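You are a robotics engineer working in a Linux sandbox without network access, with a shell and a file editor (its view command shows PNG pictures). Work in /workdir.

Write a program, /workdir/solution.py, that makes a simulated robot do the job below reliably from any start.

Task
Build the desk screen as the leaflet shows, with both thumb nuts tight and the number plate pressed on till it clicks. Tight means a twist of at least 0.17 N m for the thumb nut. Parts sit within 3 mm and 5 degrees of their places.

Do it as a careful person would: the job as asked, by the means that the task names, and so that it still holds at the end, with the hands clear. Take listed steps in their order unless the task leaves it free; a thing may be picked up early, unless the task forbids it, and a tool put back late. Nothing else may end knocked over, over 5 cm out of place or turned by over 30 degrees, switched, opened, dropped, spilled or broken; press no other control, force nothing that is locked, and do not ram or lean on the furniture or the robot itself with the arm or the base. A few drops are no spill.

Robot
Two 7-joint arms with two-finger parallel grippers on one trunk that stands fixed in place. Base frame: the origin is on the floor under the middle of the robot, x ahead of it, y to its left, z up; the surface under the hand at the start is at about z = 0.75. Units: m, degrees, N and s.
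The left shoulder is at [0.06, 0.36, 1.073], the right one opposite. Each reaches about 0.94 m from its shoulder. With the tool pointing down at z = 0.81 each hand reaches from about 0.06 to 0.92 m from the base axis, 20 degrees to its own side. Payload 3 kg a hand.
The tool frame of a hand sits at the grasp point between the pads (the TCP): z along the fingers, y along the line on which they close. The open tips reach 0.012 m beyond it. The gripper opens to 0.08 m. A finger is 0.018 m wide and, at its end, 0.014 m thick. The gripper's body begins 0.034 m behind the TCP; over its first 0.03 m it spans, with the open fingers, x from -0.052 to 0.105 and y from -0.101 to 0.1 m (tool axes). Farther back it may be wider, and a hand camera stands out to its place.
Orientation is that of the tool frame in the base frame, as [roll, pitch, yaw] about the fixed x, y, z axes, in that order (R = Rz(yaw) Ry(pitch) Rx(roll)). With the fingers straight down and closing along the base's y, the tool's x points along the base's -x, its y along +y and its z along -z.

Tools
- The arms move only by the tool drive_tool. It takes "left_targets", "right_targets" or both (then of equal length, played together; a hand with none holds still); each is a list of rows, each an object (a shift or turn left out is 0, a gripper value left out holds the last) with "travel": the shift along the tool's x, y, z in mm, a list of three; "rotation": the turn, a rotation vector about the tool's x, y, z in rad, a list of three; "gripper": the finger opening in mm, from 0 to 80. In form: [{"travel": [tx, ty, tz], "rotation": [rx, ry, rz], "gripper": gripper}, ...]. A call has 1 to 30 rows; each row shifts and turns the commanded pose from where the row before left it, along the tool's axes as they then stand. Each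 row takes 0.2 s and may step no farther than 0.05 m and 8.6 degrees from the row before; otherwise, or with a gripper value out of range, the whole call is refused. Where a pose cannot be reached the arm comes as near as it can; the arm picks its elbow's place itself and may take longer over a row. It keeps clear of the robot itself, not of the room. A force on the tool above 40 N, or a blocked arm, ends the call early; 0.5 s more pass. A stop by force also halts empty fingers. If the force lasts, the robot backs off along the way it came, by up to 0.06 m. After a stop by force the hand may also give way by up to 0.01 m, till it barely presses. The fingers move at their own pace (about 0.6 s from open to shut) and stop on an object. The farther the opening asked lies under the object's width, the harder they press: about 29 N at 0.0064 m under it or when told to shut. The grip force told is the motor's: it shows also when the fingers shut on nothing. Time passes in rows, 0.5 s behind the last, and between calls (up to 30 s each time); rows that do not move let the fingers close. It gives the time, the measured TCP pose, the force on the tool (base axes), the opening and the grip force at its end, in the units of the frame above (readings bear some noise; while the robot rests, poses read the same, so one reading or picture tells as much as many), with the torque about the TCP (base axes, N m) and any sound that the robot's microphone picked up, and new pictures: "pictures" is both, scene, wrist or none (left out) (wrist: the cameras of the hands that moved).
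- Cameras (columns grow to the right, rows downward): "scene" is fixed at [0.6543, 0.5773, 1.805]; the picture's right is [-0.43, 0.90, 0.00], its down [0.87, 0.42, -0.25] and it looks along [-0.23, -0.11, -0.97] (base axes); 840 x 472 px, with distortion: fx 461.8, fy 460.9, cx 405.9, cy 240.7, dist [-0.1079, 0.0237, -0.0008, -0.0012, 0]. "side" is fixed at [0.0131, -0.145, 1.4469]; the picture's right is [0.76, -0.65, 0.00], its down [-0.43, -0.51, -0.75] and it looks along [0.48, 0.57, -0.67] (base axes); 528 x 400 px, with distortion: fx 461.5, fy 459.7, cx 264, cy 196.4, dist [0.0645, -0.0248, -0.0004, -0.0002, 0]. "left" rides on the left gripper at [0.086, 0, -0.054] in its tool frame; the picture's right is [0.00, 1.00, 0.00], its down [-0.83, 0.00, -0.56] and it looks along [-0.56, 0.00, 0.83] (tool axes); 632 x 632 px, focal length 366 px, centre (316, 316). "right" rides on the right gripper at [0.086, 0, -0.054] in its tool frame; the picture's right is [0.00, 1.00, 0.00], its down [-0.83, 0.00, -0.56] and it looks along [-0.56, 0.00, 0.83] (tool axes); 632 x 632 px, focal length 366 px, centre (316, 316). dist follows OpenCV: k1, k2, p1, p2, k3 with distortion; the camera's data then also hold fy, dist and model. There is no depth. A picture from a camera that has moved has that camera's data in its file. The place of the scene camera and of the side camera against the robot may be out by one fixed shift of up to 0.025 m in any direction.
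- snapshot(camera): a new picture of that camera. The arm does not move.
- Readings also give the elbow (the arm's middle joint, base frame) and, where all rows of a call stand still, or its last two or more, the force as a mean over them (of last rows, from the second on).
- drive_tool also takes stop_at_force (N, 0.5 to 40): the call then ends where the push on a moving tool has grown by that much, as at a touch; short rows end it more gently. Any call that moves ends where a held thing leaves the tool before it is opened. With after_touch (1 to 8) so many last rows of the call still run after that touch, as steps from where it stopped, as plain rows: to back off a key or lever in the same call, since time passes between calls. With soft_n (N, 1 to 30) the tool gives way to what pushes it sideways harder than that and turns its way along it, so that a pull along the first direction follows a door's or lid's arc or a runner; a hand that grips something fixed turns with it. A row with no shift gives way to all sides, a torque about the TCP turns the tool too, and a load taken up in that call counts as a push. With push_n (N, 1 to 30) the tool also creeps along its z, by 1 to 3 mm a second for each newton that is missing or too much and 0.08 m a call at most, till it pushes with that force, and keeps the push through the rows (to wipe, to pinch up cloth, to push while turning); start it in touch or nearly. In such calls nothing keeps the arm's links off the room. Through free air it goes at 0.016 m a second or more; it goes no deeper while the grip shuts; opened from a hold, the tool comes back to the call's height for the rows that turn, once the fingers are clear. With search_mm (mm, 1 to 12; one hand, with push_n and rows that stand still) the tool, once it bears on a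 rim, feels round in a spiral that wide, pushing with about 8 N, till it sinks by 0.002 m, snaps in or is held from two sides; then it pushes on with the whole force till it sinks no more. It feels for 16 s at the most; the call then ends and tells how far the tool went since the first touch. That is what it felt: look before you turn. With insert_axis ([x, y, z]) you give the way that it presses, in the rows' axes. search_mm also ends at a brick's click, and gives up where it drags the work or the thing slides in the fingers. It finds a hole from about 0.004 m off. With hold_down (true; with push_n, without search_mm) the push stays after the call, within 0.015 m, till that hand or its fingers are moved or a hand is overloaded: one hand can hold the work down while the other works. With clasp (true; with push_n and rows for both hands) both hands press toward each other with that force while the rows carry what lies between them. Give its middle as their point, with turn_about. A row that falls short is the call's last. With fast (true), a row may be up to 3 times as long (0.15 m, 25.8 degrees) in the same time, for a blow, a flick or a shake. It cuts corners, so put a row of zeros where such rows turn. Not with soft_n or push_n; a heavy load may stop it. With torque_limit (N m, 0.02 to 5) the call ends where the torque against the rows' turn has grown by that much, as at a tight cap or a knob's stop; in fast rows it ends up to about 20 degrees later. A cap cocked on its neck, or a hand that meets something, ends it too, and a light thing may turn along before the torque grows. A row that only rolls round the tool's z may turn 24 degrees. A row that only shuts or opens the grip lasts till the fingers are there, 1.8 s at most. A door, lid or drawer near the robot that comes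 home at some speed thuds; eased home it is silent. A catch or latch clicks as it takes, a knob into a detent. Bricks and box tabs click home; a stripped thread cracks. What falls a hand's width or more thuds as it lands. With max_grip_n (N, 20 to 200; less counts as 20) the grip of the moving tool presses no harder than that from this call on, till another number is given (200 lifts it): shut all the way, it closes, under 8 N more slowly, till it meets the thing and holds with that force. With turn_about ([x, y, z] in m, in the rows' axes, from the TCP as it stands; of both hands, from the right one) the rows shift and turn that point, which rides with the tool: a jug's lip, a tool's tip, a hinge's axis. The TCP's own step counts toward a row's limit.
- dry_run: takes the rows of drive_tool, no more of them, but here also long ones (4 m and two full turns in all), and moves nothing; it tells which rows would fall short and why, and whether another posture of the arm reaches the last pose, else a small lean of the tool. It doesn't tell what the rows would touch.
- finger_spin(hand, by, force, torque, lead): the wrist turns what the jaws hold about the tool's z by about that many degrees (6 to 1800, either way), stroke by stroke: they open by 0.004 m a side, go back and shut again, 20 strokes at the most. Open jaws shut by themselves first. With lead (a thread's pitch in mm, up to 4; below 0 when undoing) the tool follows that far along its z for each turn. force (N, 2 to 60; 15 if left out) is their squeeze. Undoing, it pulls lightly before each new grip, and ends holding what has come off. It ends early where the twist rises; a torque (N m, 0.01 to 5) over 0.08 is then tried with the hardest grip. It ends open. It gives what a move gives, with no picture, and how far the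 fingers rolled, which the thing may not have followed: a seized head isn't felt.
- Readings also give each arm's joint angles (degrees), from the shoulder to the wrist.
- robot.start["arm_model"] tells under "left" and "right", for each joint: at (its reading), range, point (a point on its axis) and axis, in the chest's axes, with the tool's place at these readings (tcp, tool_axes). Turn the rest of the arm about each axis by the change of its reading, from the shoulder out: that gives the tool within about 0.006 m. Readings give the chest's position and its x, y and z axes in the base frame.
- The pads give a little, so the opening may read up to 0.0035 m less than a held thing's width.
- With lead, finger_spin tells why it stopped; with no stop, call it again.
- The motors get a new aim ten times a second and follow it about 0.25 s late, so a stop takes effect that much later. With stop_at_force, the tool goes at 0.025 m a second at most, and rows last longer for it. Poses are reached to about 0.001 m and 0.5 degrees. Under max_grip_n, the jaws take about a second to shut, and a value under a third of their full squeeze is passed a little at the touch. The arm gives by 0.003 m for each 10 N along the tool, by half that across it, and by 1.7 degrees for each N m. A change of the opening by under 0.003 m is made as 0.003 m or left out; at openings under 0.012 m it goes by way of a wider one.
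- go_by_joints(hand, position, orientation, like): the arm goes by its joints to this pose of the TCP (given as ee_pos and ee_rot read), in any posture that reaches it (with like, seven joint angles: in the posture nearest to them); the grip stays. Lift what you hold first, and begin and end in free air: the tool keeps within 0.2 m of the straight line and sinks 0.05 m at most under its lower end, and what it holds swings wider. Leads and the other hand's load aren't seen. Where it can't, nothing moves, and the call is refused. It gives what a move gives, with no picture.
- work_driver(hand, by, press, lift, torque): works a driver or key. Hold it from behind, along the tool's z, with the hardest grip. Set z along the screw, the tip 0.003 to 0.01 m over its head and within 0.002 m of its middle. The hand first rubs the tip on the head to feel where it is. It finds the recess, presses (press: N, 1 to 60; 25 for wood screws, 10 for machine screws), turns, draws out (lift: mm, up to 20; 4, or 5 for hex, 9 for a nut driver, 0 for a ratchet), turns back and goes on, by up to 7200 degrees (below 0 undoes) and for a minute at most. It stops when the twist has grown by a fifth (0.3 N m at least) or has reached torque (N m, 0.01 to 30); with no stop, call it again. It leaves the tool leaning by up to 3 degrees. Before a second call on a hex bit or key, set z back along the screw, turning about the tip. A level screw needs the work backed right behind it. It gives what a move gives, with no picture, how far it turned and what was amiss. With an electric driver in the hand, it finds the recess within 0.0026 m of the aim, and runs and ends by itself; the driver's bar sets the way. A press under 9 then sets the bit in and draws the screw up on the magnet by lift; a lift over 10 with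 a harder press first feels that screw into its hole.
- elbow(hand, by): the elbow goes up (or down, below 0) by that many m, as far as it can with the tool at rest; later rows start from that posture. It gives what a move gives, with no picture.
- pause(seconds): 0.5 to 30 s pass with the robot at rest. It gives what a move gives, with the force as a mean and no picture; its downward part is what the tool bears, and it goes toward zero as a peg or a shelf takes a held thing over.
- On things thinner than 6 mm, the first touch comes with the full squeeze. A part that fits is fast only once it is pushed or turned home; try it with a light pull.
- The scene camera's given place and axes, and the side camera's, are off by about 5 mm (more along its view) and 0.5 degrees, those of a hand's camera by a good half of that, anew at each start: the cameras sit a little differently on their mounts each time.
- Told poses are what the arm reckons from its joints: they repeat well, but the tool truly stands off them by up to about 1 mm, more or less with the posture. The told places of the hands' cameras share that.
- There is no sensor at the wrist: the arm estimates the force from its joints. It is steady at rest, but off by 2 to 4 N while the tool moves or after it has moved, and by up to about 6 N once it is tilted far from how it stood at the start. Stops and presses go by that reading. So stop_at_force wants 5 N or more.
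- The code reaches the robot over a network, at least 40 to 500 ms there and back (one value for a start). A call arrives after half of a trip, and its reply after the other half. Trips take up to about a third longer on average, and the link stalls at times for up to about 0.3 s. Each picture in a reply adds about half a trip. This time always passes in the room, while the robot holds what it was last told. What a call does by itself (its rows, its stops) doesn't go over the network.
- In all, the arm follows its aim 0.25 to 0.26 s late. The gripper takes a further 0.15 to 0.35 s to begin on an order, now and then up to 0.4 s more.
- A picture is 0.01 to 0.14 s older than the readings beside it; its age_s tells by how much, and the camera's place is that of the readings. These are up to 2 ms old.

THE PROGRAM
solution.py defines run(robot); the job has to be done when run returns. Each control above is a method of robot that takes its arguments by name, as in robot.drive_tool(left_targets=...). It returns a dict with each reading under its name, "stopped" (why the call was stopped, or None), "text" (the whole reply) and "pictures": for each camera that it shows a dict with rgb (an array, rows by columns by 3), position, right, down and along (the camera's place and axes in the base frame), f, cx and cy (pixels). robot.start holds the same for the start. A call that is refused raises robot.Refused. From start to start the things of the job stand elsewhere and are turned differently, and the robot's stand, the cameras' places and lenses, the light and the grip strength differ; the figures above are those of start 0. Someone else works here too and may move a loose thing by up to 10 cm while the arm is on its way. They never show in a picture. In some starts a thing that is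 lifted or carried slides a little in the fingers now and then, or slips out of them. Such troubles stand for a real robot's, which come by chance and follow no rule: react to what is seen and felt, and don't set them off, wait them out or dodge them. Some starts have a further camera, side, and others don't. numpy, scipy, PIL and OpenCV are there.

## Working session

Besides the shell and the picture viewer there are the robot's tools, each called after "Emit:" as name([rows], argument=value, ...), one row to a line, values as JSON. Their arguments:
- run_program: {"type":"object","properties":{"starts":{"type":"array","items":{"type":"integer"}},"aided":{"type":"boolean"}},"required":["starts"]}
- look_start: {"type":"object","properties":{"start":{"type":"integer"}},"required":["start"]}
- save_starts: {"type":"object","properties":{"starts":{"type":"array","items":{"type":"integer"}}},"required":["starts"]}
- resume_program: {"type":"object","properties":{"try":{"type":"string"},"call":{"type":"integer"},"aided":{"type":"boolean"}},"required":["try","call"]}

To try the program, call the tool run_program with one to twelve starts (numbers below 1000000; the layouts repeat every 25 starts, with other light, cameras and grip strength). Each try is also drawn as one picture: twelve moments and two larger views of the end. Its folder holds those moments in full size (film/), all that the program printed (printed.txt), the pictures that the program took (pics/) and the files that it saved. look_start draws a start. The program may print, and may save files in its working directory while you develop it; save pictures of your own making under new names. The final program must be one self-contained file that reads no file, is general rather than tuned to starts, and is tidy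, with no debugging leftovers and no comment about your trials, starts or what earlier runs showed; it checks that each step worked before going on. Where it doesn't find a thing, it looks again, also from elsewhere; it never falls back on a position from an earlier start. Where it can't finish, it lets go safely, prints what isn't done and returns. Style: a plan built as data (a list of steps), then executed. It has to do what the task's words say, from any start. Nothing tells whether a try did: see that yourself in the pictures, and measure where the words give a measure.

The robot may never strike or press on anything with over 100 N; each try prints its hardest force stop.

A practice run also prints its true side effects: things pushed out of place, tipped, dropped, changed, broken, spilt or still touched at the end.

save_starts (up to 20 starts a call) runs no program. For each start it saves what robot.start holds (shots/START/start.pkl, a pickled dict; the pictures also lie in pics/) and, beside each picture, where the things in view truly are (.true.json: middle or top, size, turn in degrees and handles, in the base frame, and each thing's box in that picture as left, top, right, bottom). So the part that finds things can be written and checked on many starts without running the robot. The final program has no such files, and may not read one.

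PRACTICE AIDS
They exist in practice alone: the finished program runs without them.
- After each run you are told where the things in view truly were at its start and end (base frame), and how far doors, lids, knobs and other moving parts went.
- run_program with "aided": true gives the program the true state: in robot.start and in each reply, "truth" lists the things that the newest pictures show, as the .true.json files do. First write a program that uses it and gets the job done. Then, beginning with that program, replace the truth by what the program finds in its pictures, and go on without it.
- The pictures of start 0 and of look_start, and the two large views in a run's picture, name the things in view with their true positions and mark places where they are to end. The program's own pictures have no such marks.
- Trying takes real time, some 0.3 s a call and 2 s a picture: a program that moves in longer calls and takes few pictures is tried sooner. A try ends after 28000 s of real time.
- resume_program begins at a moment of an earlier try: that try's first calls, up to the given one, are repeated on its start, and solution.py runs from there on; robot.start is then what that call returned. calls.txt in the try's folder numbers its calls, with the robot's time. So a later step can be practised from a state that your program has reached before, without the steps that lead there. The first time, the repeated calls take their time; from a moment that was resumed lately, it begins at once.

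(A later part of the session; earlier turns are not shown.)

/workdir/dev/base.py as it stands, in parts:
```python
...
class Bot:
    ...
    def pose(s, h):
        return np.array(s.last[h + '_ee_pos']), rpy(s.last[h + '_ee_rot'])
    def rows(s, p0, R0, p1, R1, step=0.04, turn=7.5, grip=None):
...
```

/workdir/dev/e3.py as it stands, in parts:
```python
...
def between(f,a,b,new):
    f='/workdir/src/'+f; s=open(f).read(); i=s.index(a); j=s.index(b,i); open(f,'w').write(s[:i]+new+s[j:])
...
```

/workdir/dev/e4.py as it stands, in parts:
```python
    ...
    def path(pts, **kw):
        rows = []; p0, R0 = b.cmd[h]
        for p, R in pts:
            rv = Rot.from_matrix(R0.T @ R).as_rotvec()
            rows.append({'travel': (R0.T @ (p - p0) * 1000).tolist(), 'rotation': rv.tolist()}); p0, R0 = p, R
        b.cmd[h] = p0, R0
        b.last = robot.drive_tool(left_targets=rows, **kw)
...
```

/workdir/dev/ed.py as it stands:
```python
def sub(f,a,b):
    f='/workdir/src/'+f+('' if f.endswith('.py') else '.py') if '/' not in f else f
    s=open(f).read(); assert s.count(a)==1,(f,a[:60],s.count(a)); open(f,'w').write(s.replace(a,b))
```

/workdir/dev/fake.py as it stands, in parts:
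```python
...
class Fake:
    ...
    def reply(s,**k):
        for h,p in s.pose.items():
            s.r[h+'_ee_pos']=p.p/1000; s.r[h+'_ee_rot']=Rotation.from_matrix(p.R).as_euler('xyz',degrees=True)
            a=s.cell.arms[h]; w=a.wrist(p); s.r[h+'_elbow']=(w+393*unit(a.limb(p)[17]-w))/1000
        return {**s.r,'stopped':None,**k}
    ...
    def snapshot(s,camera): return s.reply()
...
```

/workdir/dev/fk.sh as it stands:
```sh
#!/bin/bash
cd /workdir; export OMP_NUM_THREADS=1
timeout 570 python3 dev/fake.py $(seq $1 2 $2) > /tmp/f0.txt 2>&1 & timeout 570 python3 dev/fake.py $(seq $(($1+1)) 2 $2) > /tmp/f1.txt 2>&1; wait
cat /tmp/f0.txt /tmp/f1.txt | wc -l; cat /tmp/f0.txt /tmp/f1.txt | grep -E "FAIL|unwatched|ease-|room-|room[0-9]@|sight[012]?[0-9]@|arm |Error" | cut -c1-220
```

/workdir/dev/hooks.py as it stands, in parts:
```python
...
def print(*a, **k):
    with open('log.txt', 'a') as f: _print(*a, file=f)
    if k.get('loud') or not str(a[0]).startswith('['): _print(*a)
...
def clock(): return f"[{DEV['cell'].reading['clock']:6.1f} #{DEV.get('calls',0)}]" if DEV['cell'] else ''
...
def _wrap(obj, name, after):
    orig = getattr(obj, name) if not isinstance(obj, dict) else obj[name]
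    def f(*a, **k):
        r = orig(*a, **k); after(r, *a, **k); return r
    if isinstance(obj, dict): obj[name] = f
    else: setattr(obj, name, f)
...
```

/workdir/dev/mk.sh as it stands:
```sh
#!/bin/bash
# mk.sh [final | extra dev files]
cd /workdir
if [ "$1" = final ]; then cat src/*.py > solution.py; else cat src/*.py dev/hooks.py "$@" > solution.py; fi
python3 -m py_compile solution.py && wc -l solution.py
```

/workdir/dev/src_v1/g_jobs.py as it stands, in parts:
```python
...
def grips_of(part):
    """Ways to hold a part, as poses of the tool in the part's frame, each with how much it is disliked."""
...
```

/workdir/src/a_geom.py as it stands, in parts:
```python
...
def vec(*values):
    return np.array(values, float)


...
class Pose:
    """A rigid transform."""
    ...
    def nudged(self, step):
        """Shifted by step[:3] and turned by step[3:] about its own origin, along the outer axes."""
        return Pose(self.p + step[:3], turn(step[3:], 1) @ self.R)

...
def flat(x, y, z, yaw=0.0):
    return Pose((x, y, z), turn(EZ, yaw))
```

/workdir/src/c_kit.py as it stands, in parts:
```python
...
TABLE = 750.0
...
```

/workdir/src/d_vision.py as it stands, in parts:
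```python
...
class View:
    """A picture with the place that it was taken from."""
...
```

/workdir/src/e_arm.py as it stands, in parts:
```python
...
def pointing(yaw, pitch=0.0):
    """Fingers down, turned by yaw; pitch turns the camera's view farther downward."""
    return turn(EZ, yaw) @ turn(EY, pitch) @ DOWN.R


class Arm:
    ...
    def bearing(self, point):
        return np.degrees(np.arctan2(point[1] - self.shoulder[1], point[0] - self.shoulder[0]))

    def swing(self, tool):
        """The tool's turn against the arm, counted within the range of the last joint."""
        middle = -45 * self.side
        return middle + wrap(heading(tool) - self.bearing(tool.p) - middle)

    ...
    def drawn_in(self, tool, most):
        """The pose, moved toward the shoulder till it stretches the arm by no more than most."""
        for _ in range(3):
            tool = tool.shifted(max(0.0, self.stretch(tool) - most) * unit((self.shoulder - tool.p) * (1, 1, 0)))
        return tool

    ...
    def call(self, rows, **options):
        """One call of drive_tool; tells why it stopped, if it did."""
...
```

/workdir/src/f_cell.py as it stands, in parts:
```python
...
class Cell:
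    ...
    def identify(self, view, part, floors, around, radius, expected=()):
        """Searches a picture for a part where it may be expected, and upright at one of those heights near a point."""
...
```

View /workdir/runs/028_start50/film.png

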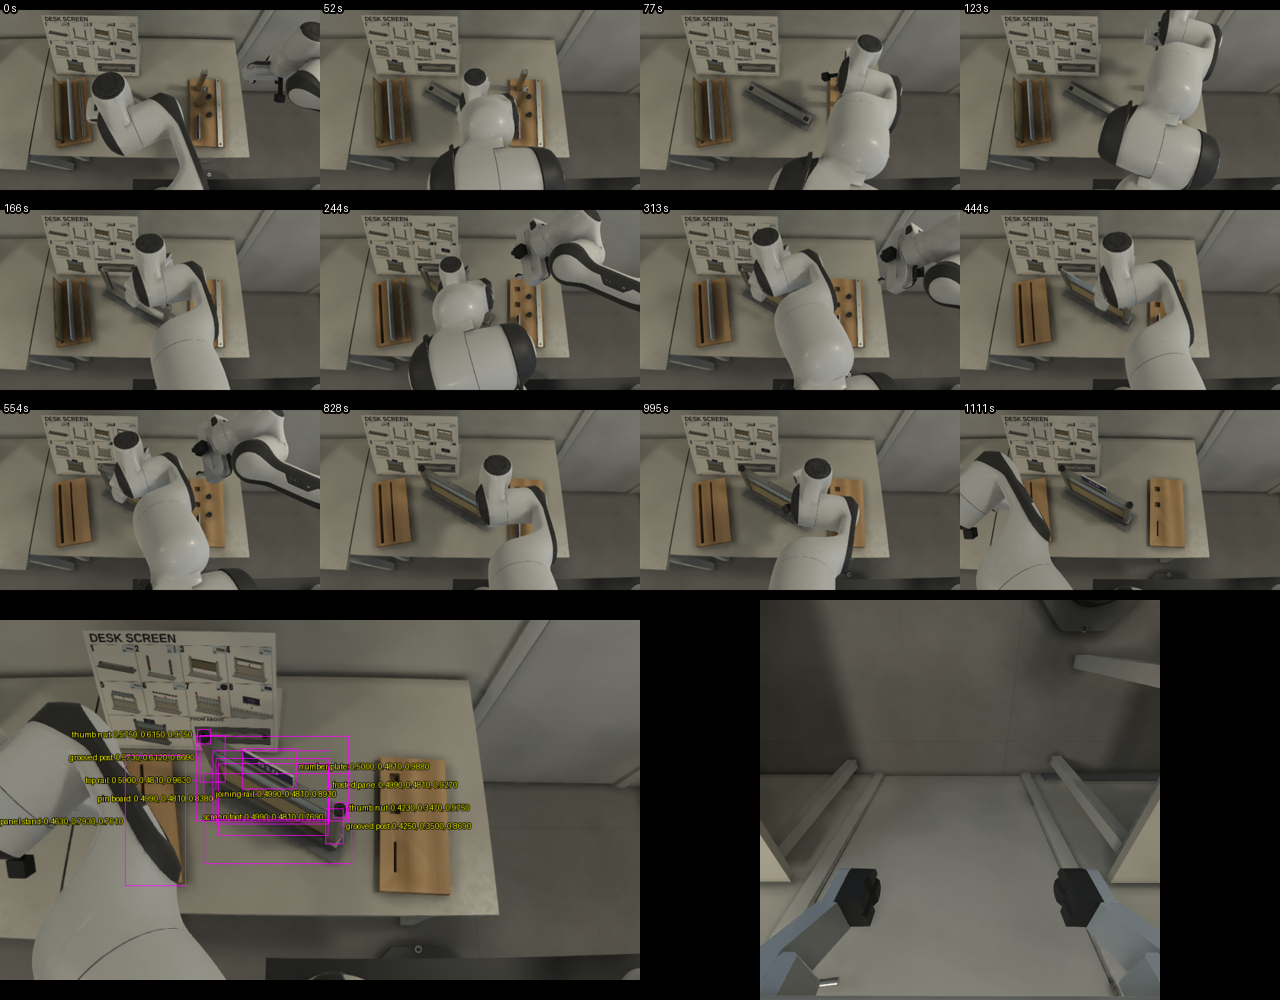

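```bash
cd /workdir && f=runs/028_start45/log.txt; n=$(grep -n "TROUBLE" $f | head -1 | cut -d: -f1); sed -n "$((n-28)),$((n+24))p" $f | grep -v HELD | cut -c1-170; echo ------; f=runs/028_start49/log.txt; n=$(grep -n "TROUBLE.*plate" $f | head -1 | cut -d: -f1); sed -n "$((n-18)),$((n+45))p" $f | cut -c1-170
```

```text
[ 568.4 #162] locate foot  [60] q0.91 moved [-0.15 -1.77 -0.28 -0.1   0.07 -0.08] [603.82 411.6  749.93] y80.02 t0.13
[ 573.6 #164] settle [-0.3   0.1  -0.77  0.18  0.01  1.04]
[ 576.0 #165] feel False miss [-0.02 -0.33 -0.47 -0.02 -0.2  -0.08] F [ 0.2  1.2 -0.6] T [-0.16, 0.2, 0.03] q [-16   5  11 126  -1  49  76]
[ 577.2 #166] locate foot  [61] q0.93 moved [-0.06 -1.97 -0.4  -0.21  0.04 -0.07] [604.02 411.65 749.82] y80.02 t0.22
[ 580.6 #167] TEXT stopped in row 8 (left hand): the force on the tool changed by as much as was asked; the commanded pose now lies on the row's line, as far along as the
[ 580.6 #167] feel True miss [ 0.28 -0.13  3.83 -0.02 -0.2  -0.08] F [-1.2  1.   0.5] T [-0.23, 0.0, 0.13] q [-16   7  10 126  -2  47  76]
[ 580.6 #167] LOWERED top rail [-0.22 -0.34  0.22 -0.2  -0.   -0.08] [-1.2  1.   0.5]
[ 582.0 #168] grip 36 35.7 0.0 [-1.1  1.2  0.8]
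[ 585.0 #170] locate foot  [62] q0.91 moved [ 0.02 -2.1  -0.67 -0.25 -0.02 -0.09] [604.17 411.7  749.54] y80.00 t0.26
[dbg] height top rail 0.93 [0. 0. 0. 0. 0. 0.]
[ 585.0 #170] STEP lay the top rail over the studs True 0
[ 585.0 #170] TRANSFER first thumb nut left 45 place [-154.    0.  218.] grip [ 0.  0. 16.] 0
[ 600.7 #173] locate first post  [63] q0.39 moved [ 0.13 -0.94 -0.27 -0.12 -0.02  0.85] [576.1  264.36 762.55] y80.99 t0.10
[ 600.7 #173] locate first post  [63] q0.38 moved [-0.41 -0.71 -0.27 -0.08  0.07 -0.68] [575.78 263.86 762.19] y79.47 t0.11
[ 600.7 #173] locate first post  [63] q0.23 moved [-0.41 -0.66 -1.34 -0.12  0.1  -1.59] [575.74 263.89 762.12] y80.05 t0.16
[ 600.7 #173] locate first post  [63] q0.41 moved [-0.24 -0.81 -1.19 -0.01  0.02  0.81] [575.9  263.99 762.27] y79.46 t0.02
[ 600.7 #173] locate first post  [63] q0.38 moved [-0.41 -0.72  0.73 -0.08  0.07 -0.67] [575.8  263.87 762.19] y79.47 t0.11
[ 600.7 #173] TROUBLE Trouble the first post is not where it was
While trying to screw the first thumb nut tight: the first post is not where it was
[ 604.6 #174] locate foot  [64] q0.76 moved [-0.01 -0.26 -1.28 -0.    0.   -0.01] [602.35 411.99 748.72] y80.08 t0.00
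[ 604.6 #174] locate foot  [64] q0.28 moved [ 4.5  -1.3  -0.13  0.03 -0.   -0.01] [566.15 420.26 749.87] y80.12 t0.03
[ 604.6 #174] locate foot  [64] q0.21 moved [-1.31 -0.53  0.11  0.01  0.   -0.29] [608.4  362.67 750.11] y79.83 t0.01
[ 604.6 #174] locate foot  [64] q0.25 moved [ 3.06 -1.54 -0.29  0.01 -0.    0.62] [568.14 430.8  749.71] y80.75 t0.01
[ 604.6 #174] locate foot  [64] q0.30 moved [-0.99 -0.74  0.01  0.03 -0.01  0.14] [618.65 414.95 750.01] y80.26 t0.03
[ 604.6 #174] TRANSFER first thumb nut left 45 place [-154.    0.  218.] grip [ 0.  0. 16.] 0
[ 610.3 #175] locate first post  [65] q0.53 moved [ 0.39 -0.69  1.1  -0.18 -0.05  0.79] [576.12 264.6  762.43] y80.92 t0.08
[ 610.3 #175] locate first post  [65] q0.54 moved [ 0.41 -0.72 -0.03  0.03 -0.07  0.89] [576.15 264.62 762.43] y81.02 t0.07
[ 610.3 #175] locate first post  [65] q0.53 moved [ 0.39 -0.66 -1.02  0.04 -0.07 -0.64] [576.08 264.63 762.44] y80.99 t0.08
[ 610.3 #175] locate first post  [65] q0.54 moved [ 0.36 -0.67 -1.01  0.04 -0.05  2.23] [576.11 264.56 762.45] y80.86 t0.07
[ 610.3 #175] locate first post  [65] q0.52 moved [ 0.38 -0.7   0.97  0.03 -0.07  0.74] [576.13 264.59 762.43] y80.87 t0.07
[ 619.3 #177] locate first thumb nut  [66] q0.54 moved [-0.43  0.08  0.47  0.02  0.04  0.  ] [652.61  78.76 772.29] y-4.29 t0.00
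[ 619.3 #177] locate first thumb nut  [66] q0.54 moved [-0.42  0.07  0.31  0.   -0.    0.  ] [652.61  78.75 772.31] y-4.29 t0.00
[ 619.3 #177] locate first thumb nut  [66] q0.54 moved [-0.38  0.18 -0.7  -0.    0.   -0.  ] [652.66  78.84 772.3 ] y-2.79 t0.00
[ 619.3 #177] locate first thumb nut  [66] q0.55 moved [-0.38 -0.02 -0.65  0.   -0.    0.  ] [652.65  78.66 772.35] y-5.79 t0.00
[ 619.3 #177] locate first thumb nut  [66] q0.54 moved [-0.38 -0.02  1.33  0.   -0.    0.  ] [652.65  78.65 772.33] y-4.29 t0.00
[ 623.0 #178] locate first thumb nut  [67] q0.77 moved [ 0.    0.54  0.11 -0.    0.    0.  ] [652.7   79.2  772.45] y-5.79 t0.00
[ 630.1 #181] settle [-0.25  0.04  0.15]
[ 633.2 #182] feel False miss [ 0.15  0.34  0.15 -0.1   0.01 -0.11] F [0.5 1.5 1.5] T [-0.29, 0.29, 0.12] q [  5  45  22 101 -25  39 -56]
[ 634.7 #183] grip 0 23.099999999999998 34.0 [0.4 1.4 1.6]
[ 637.6 #184] feel False miss [ 0.05  0.14 -0.45 -0.1   0.01 -0.11] F [0.3 1.6 1.7] T [-0.41, 0.12, 0.16] q [  4  42  23 102 -24  41 -56]
------
[1105.3 #229] locate second thumb nut  [86] q0.84 moved [-0.04  0.31 -0.2  -0.    0.    1.28] [737.91 -15.85 967.88] y-86.79 t0.00
[1111.6 #230] locate number plate  [87] q0.84 moved [ 0.17 -0.19 -0.53 -0.23 -0.08  0.15] [ 535.42 -159.53  771.94] y8.10 t0.14
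[1118.9 #231] locate number plate  [88] q0.94 moved [ 0.52  0.18 -0.11  0.03 -0.24 -0.11] [ 535.91 -159.28  771.83] y7.99 t0.33
[1123.6 #233] settle [-0.49 -0.31  0.16]
[1127.8 #234] feel False miss [-0.09 -0.31 -0.04 -0.29  0.03  0.  ] F [-0.6 -0.9  1. ] T [0.01, -0.15, 0.02] q [42 49  6 88 -7 43 59]
[1129.4 #235] grip 0 5.1000000000000005 41.4 [-0.4 -0.3  1.1]
[1132.3 #236] feel False miss [-0.09 -0.51  0.36 -0.29  0.03  0.  ] F [-0.3  0.6 -2.7] T [0.0, -0.2, -0.06] q [42 46  6 89 -6 45 59]
[1132.3 #236] locate number plate HELD [89] q0.37 moved [ 1.98  0.52 -2.89  0.11  1.38  0.58] [-1.53  0.59 24.09] y179.41 t178.62
[1132.3 #236] locate number plate HELD [89] q0.53 moved [ 2.66  0.39 -4.03  0.26 -0.3   0.42] [-2.94  0.55 29.18] y179.58 t179.60
[1132.3 #236] locate number plate HELD [89] q0.86 moved [ 2.49 -0.03 -8.6  -0.08  1.5  -0.06] [-1.63 -0.08 37.82] y-179.94 t178.49
[1132.3 #236] locate number plate HELD [89] q0.86 moved [ 0.61 -0.04 -5.6  -0.16  0.87 -0.06] [-0.16 -0.15 38.77] y-179.94 t179.12
[1132.3 #236] locate number plate HELD [89] q0.86 moved [ 0.69 -0.03 -1.72 -0.17  0.88 -0.05] [-0.22 -0.15 38.89] y-179.95 t179.10
[1132.3 #236] locate number plate HELD [89] q0.84 moved [ 0.57 -0.04  2.14 -0.19  0.4  -0.05] [-0.42 -0.16 39.03] y-179.95 t179.56
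[1132.3 #236] locate number plate HELD [89] q0.83 moved [ 0.66 -0.03  5.9  -0.2   0.5  -0.05] [-0.45 -0.17 39.27] y-179.95 t179.46
[dbg] lift number plate 17.6
[1135.5 #237] TEXT stopped in row 8 (left hand): the force on the tool changed by as much as was asked; the commanded pose now lies on the row's line, as far along as the
[1135.5 #237] feel True miss [ 0.31 -0.41  2.25 -0.29  0.03  0.  ] F [-2.  -1.2  0.9] T [0.11, -0.35, 0.08] q [42 47  6 88 -6 45 59]
[1137.1 #238] grip 19 18.9 0.0 [-2.  -1.3  0.6]
[1139.4 #239] TROUBLE Trouble the number plate slid in the fingers
While trying to press the number plate on till it clicks: the number plate slid in the fingers
[1157.8 #242] weigh fittings board 90 q0.80 [ 626.18 -192.28  750.2 ] y8.02 t0.01
[1157.8 #242] locate number plate  [90] q0.86 moved [-0.25 -1.24  0.13 -0.41 -0.04  0.09] [ 535.65 -160.84  772.13] y8.11 t0.41
[1157.8 #242] locate number plate  [90] q0.86 moved [ 0.18 -0.33  0.12 -0.41 -0.04  0.65] [ 535.64 -160.83  772.12] y8.12 t0.41
[1157.8 #242] locate number plate  [90] q0.49 moved [ 0.92 -0.34  0.   -0.42 -0.    0.51] [ 557.37 -157.74  772.  ] y7.99 t0.42
[1157.8 #242] locate number plate  [90] q0.40 moved [ 0.45 -0.06  0.08 -0.41  0.03  0.68] [ 523.87 -162.53  772.08] y8.15 t0.41
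[1157.8 #242] locate number plate  [90] q0.21 moved [ 1.12 -0.73  0.08 -0.38 -0.04  0.69] [ 512.62 -164.11  772.08] y8.16 t0.38
[1157.8 #242] TRANSFER number plate left 45 place [  0.   0. 218.] grip [ 0.  0. 21.] 0
[1174.9 #245] locate first thumb nut  [91] q0.66 moved [-0.05 -0.24  0.03 -0.   -0.   -0.  ] [493.94 172.8  967.74] y-139.19 t0.00
[1179.3 #246] locate second thumb nut  [92] q0.83 moved [ 0.29  0.15  0.09  0.   -0.    1.98] [738.08 -16.13 967.97] y-84.80 t0.00
[1185.6 #247] locate number plate  [93] q0.85 moved [-0.16 -0.07 -0.16  0.15 -0.03  0.1 ] [ 535.5  -160.92  771.97] y8.21 t0.28
[1192.7 #248] locate number plate  [94] q0.95 moved [ 0.74  0.69 -0.18  0.16 -0.14 -0.13] [ 536.13 -160.14  771.79] y8.08 t0.24
[1195.2 #249] settle [ 0.44 -0.07  0.33]
[1199.5 #250] feel False miss [ 0.54 -0.07  0.53 -0.16  0.15 -0.21] F [-0.8  0.2  0.7] T [-0.09, -0.24, -0.06] q [ 60  50 -16  87  18  45  46]
[1201.0 #251] grip 0 5.1000000000000005 41.3 [-0.9  0.4  1.2]
[1203.9 #252] feel False miss [ 0.04  0.43  0.23 -0.16  0.15 -0.21] F [-0.5 -2.6 -0.9] T [0.35, -0.24, -0.13] q [ 61  47 -16  88  17  47  46]
[1203.9 #252] locate number plate HELD [95] q0.90 moved [ 0.84 -0.05 -0.56 -0.08  0.15 -0.04] [-0.26 -0.08 21.99] y-179.96 t179.83
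[1203.9 #252] locate number plate HELD [95] q0.91 moved [ 0.82 -0.05  3.04 -0.1   0.46 -0.03] [-0.12 -0.09 22.39] y-179.96 t179.53
[1203.9 #252] locate number plate HELD [95] q0.38 moved [-0.14  0.1   2.31  0.37  0.55  0.02] [ 0.92  0.27 27.11] y179.98 t179.34
[1203.9 #252] locate number plate HELD [95] q0.52 moved [ 1.65  0.1   2.08  0.2  -0.31  0.09] [-1.3   0.21 31.34] y179.91 t179.63
[1203.9 #252] locate number plate HELD [95] q0.47 moved [ 1.5  -0.27 -0.94 -0.11  1.86 -0.27] [ 0.27 -0.35 38.38] y-179.72 t178.13
[1203.9 #252] locate number plate HELD [95] q0.51 moved [ 1.38 -0.31  1.44 -0.12  2.68 -0.3 ] [ 1.01 -0.39 39.99] y-179.70 t177.32
[1203.9 #252] locate number plate HELD [95] q0.36 moved [ 0.4  -0.36  2.91  0.01  2.75 -0.29] [ 2.16 -0.34 42.47] y-179.71 t177.25
[dbg] lift number plate 0.6
[1205.7 #253] TEXT stopped in row 3 (left hand): the held thing left the tool; the commanded pose is now the measured one ('l', array([ 535.5, -160.4,  837.9]), array([-0
[1205.7 #253] TROUBLE Trouble the number plate slipped out of the fingers
While trying to press the number plate on till it clicks: the number plate slipped out of the fingers
[1207.2 #254] grip 19.0 18.9 0.1 [-0.7 -2.3 -1.7]
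[1209.7 #255] feel False miss [-0.1 -0.2 -0.3  0.   0.   0. ] F [-0.8 -1.6 -1.3] T [0.16, -0.18, -0.17] q [ 61  44 -17  89  16  49  47]
[1228.3 #258] weigh fittings board 96 q0.81 [ 626.16 -192.8   749.94] y8.28 t0.00
[1228.3 #258] locate number plate  [96] q0.74 moved [-2.3  -0.06  0.08 -0.24 -0.    0.97] [ 533.29 -160.9   772.08] y9.25 t0.24
[1228.3 #258] locate number plate  [96] q0.74 moved [ 0.42  0.66  0.08 -0.24 -0.   -1.58] [ 533.26 -160.9   772.08] y9.25 t0.24
[1228.3 #258] locate number plate  [96] q0.41 moved [-6.11  0.4   0.06 -0.28 -0.    1.78] [ 538.86 -160.03  772.06] y9.25 t0.28
[1228.3 #258] locate number plate  [96] q0.30 moved [ 0.42  0.4   0.22 -0.33 -0.08  1.46] [ 557.33 -157.17  772.22] y8.94 t0.34
[1228.3 #258] locate number plate  [96] q0.56 moved [ 3.04  0.57  0.12 -0.31 -0.06 -1.57] [ 523.85 -162.5   772.12] y9.26 t0.32
[1228.3 #258] TRANSFER number plate left 45 place [  0.   0. 218.] grip [ 0.  0. 21.] 0
[1243.8 #260] locate first thumb nut  [97] q0.68 moved [ 0.05  0.42 -0.11  0.    0.    0.  ] [494.18 172.45 967.63] y-139.19 t0.00
[1248.1 #261] locate second thumb nut  [98] q0.87 moved [-0.43  0.05  0.01 -0.   -0.   -0.26] [738.09 -15.7  967.98] y-85.06 t0.00
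[1254.2 #262] locate number plate  [99] q0.83 moved [ 0.75 -0.02 -0.24  0.11 -0.02 -0.05] [ 534.03 -160.8   771.84] y9.20 t0.13
[1260.4 #263] locate number plate  [100] q0.90 moved [ 0.16  0.45 -0.25 -0.07 -0.26  0.02] [ 534.12 -160.33  771.59] y9.23 t0.34
[1265.2 #265] settle [0.38 0.05 0.06]
[1269.5 #266] feel False miss [-0.52 -0.65  0.16 -0.07  0.01 -0.2 ] F [-0.5 -1.1  0.9] T [0.01, -0.23, 0.09] q [ 74  55 -33  86  36  50  38]
[1271.0 #267] grip 0 5.1000000000000005 41.1 [-0.6 -0.7 -0.3]
[1273.8 #268] feel False miss [-0.02 -0.05 -0.54  0.03  0.02 -0.2 ] F [-0.3 -1.4 -2. ] T [0.4, -0.27, 0.03] q [ 75  52 -34  87  35  51  38]
[1273.8 #268] locate number plate HELD [101] q0.87 moved [ 0.16 -0.04 -0.66 -0.09  0.57 -0.02] [ 0.3  -0.07 22.22] y-179.98 t179.42
```

```bash
cd /workdir && sed -i "/print('\[dbg\]/d" src/h_jobs.py && awk 'length>120 {print FILENAME":"FNR": "$0}' src/*.py; python3 -m pyflakes --version; grep -n "print(" src/*.py
```

```text
src/d_vision.py:67:         ground = np.c_[corner[0] + scale * columns.ravel(), corner[1] + scale * rows.ravel(), np.full(rows.size, height)]
src/d_vision.py:214:     """The share of the part's edges that the pictures bear out, in the worst of those directions (or of all in view)."""
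src/e_arm.py:145:             if arm.held and (arm.opening < max(arm.held.width - 5, 2) or (arm is self and 'left the tool' in (stopped or ''))):
src/e_arm.py:200:             legs = [[self.drawn_in(p, most) for p in leg] for leg in (self.between(start, a, 30), self.between(b, goal, 20))]
src/e_arm.py:233:         like = [-self.side * self.bearing(high.p), abs(joints[1]) / 2, 0, joints[3], 0, joints[5], self.side * self.swing(high)]
src/e_arm.py:250:         picture = cell.reading.get('pictures', {}).get(self.hand) or cell.robot.snapshot(camera=self.hand)['pictures'][self.hand]
src/e_arm.py:255:         """Approaches goal from above until those points of the tool frame are, seen from above, where they should be."""
src/e_arm.py:260:             detour = goal.nudged(vec(1.5, 1.5, 6, 0.3, 0.3, 0.5) * ((-1) ** attempt, 1, 1, 1, 1, (-1) ** (attempt // 2)))
src/e_arm.py:276:         stopped = self.call([{'rotation': [0, 0, np.radians(step * np.sign(degrees))]}] * round(abs(degrees) / step), **options)
src/f_cell.py:68:         return max((arm for arm in self.arms.values() if arm.calibrated), key=lambda arm: min(reach(arm), 20) - 0.01 * np.linalg.norm(arm.aim.p - point))
src/f_cell.py:91:         """A tool pose, if possible with one of those headings, from which the camera sees spots on a part from near by."""
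src/f_cell.py:94:                    *itertools.product((65, 160, 230, 300), [0], arm.bearing(middle) + vec(0, 30, -30, 60, -60), (0, -20))]
src/f_cell.py:139:         """Corrects where a picture was taken from by the screen as it stands; tells whether that is still in its place."""
src/f_cell.py:278:                 found = self.identify(view, base, [TABLE], base.pose.p, 150, [flat(*base.pose.p[:2], TABLE, base.pose.yaw)])
src/g_places.py:39:     holds = [(part.holder, (part.pose.inv, 0))] if part.holder else itertools.product(cell.arms.values(), grips_of(part))
src/h_jobs.py:10:     """The best fit of a held part from those starts (along, down, pitch): its mark and pose. Staying put is favoured."""
src/i_plan.py:50:            print(f'While trying to {step.what}: {trouble}')
src/i_plan.py:68:            print('Not done:', '; '.join(left.what for left in PLAN[index:-1]) or step.what)
src/i_plan.py:70:    print('The desk screen is built.')
python3.13: No module named pyflakes
```

```bash
cd /workdir && cat > dev/e12.py <<'E'
import sys; sys.path.insert(0,'/workdir/dev')
from ed import sub
sub('d_vision','''        ground = np.c_[corner[0] + scale * columns.ravel(), corner[1] + scale * rows.ravel(), np.full(rows.size, height)]
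''','''        ground = np.c_[corner[:2] + scale * np.c_[columns.ravel(), rows.ravel()], np.full(rows.size, height)]
''')
sub('d_vision','''that the pictures bear out, in the worst of those directions (or of all in view)."""''','''that the pictures bear out, along the worst of those axes (or of all seen)."""''')
sub('e_arm','''            if arm.held and (arm.opening < max(arm.held.width - 5, 2) or (arm is self and 'left the tool' in (stopped or ''))):
''','''            told = arm is self and 'left the tool' in (stopped or '')
            if arm.held and (told or arm.opening < max(arm.held.width - 5, 2)):
''')
sub('e_arm','''            legs = [[self.drawn_in(p, most) for p in leg] for leg in (self.between(start, a, 30), self.between(b, goal, 20))]
''','''            legs = self.between(start, a, 30), self.between(b, goal, 20)
            legs = [[self.drawn_in(p, most) for p in leg] for leg in legs]
''')
sub('e_arm','''        joints = self.cell.reading[self.hand + '_joint angles']
        like = [-self.side * self.bearing(high.p), abs(joints[1]) / 2, 0, joints[3], 0, joints[5], self.side * self.swing(high)]
''','''        q = self.cell.reading[self.hand + '_joint angles']
        like = -self.side * self.bearing(high.p), abs(q[1]) / 2, 0, q[3], 0, q[5], self.side * self.swing(high)
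''')
sub('e_arm','''        picture = cell.reading.get('pictures', {}).get(self.hand) or cell.robot.snapshot(camera=self.hand)['pictures'][self.hand]
        self.last_view = View(picture, self, {hand: arm.pose for hand, arm in cell.arms.items()}, self.opening)
''','''        reply = cell.reading if self.hand in cell.reading.get('pictures', {}) else cell.robot.snapshot(camera=self.hand)
        tools = {hand: arm.pose for hand, arm in cell.arms.items()}
        self.last_view = View(reply['pictures'][self.hand], self, tools, self.opening)
''')
sub('e_arm','''"""Approaches goal from above until those points of the tool frame are, seen from above, where they should be."""''','''"""Approaches goal again and again until those points of the tool frame lie over where they should."""''')
sub('e_arm','''            detour = goal.nudged(vec(1.5, 1.5, 6, 0.3, 0.3, 0.5) * ((-1) ** attempt, 1, 1, 1, 1, (-1) ** (attempt // 2)))
''','''            detour = goal.nudged(vec(1.5 * (-1) ** attempt, 1.5, 6, 0.3, 0.3, 0.5 * (-1) ** (attempt // 2)))
''')
sub('e_arm','''        stopped = self.call([{'rotation': [0, 0, np.radians(step * np.sign(degrees))]}] * round(abs(degrees) / step), **options)
''','''        row = {'rotation': [0, 0, np.radians(step * np.sign(degrees))]}
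        stopped = self.call([row] * round(abs(degrees) / step), **options)
''')
sub('f_cell','''        reach = lambda arm: arm.ease(Pose((*point[:2], TABLE + 240), pointing(arm.bearing(point))))
        return max((arm for arm in self.arms.values() if arm.calibrated), key=lambda arm: min(reach(arm), 20) - 0.01 * np.linalg.norm(arm.aim.p - point))
''','''        def merit(arm):
            ease = arm.ease(Pose((*point[:2], TABLE + 240), pointing(arm.bearing(point))))
            return min(ease, 20) - 0.01 * np.linalg.norm(arm.aim.p - point)

        return max((arm for arm in self.arms.values() if arm.calibrated), key=merit)
''')
sub('f_cell','''"""A tool pose, if possible with one of those headings, from which the camera sees spots on a part from near by."""''','''"""A tool pose, if possible with one of those headings, that shows spots on a part from near by."""''')
sub('f_cell','''        stances = [*itertools.product((25, 65, 110, 160), (0, 45, -45, 80, -80), yaws, [0]),
                   *itertools.product((65, 160, 230, 300), [0], arm.bearing(middle) + vec(0, 30, -30, 60, -60), (0, -20))]
''','''        outward = arm.bearing(middle) + vec(0, 30, -30, 60, -60)
        stances = [*itertools.product((25, 65, 110, 160), (0, 45, -45, 80, -80), yaws, [0]),
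                   *itertools.product((65, 160, 230, 300), [0], outward, (0, -20))]
''')
sub('f_cell','''"""Corrects where a picture was taken from by the screen as it stands; tells whether that is still in its place."""''','''"""Corrects a picture's viewpoint by the screen that it shows; tells whether that is still in its place."""''')
sub('f_cell','''            if base is self.foot:
                found = self.identify(view, base, [TABLE], base.pose.p, 150, [flat(*base.pose.p[:2], TABLE, base.pose.yaw)])
''','''            if base is self.foot:
                found = self.identify(view, base, [TABLE], base.pose.p, 150, [base.upright])
''')
sub('f_cell','''                    home = flat(*base.pose.p[:2], TABLE, base.pose.yaw) @ part.home
''','''                    home = base.upright @ part.home
''')
sub('f_cell','''        was, best = part.pose, (-1.0, None)
        upright = flat(*was.p[:2], part.floor, was.yaw)
''','''        was, upright, best = part.pose, part.upright, (-1.0, None)
''')
sub('d_vision','''    return flat(*part.pose.p[:2], part.floor, part.pose.yaw), vec(''','''    return part.upright, vec(''')
sub('e_arm','''part.pose, part.strayed = flat(*part.pose.p[:2], part.floor, part.pose.yaw), True''','''part.pose, part.strayed = part.upright, True''')
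sub('c_kit','''    @property
    def places(self):''','''    @property
    def upright(self):
        """Its pose if it stood level on its floor."""
        return flat(*self.pose.p[:2], self.floor, self.pose.yaw)

    @property
    def places(self):''')
sub('g_places','''    holds = [(part.holder, (part.pose.inv, 0))] if part.holder else itertools.product(cell.arms.values(), grips_of(part))
    found = []
    for arm, (grip, dislike) in holds:
''','''    arms, grips = ([part.holder], [(part.pose.inv, 0)]) if part.holder else (cell.arms.values(), grips_of(part))
    found = []
    for arm, (grip, dislike) in itertools.product(arms, grips):
''')
sub('h_jobs','''"""The best fit of a held part from those starts (along, down, pitch): its mark and pose. Staying put is favoured."""''','''"""Mark and pose of a held part's best fit from those starts (along, down, pitch); staying put is favoured."""''')
E
python3 dev/e12.py; awk 'length>120 {print FILENAME":"FNR": "$0}' src/*.py; cat >> dev/hooks.py <<'E'
_wrap(globals(), 'slid_by', lambda r, cell, view, part: print(clock(), 'slid_by', part.name, round(r, 1)))
_wrap(globals(), 'has_slid', lambda r, cell, view, part: print(clock(), 'has_slid', r))
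_wrap(globals(), 'thread_takes', lambda r, arm: print(clock(), 'thread_takes', r, arm.pose.p))
_support = support
def support(views, part, others, axes=(0, 1)):
    r = _support(views, part, others, axes)
    if axes == (2,): print(clock(), 'height', part.name, round(r, 2), part.pose.p[2] - part.floor)
    return r
E
dev/fk.sh 0 24; dev/mk.sh
```

```text
25
20 OK   L20 [601. 411.] -106 ease4@10 room8@6 sight40@9 | shift0 [0. 0. 6.] ; sq9 ; sq11 4s
9 OK   L9 [747. -42.] -32 ease4@9 room12@1 sight0@5 | shift0 [-45.   0. -18.] ; sq1 ; sq6 ; sq7 ; sq11 7s
1917 solution.py
```

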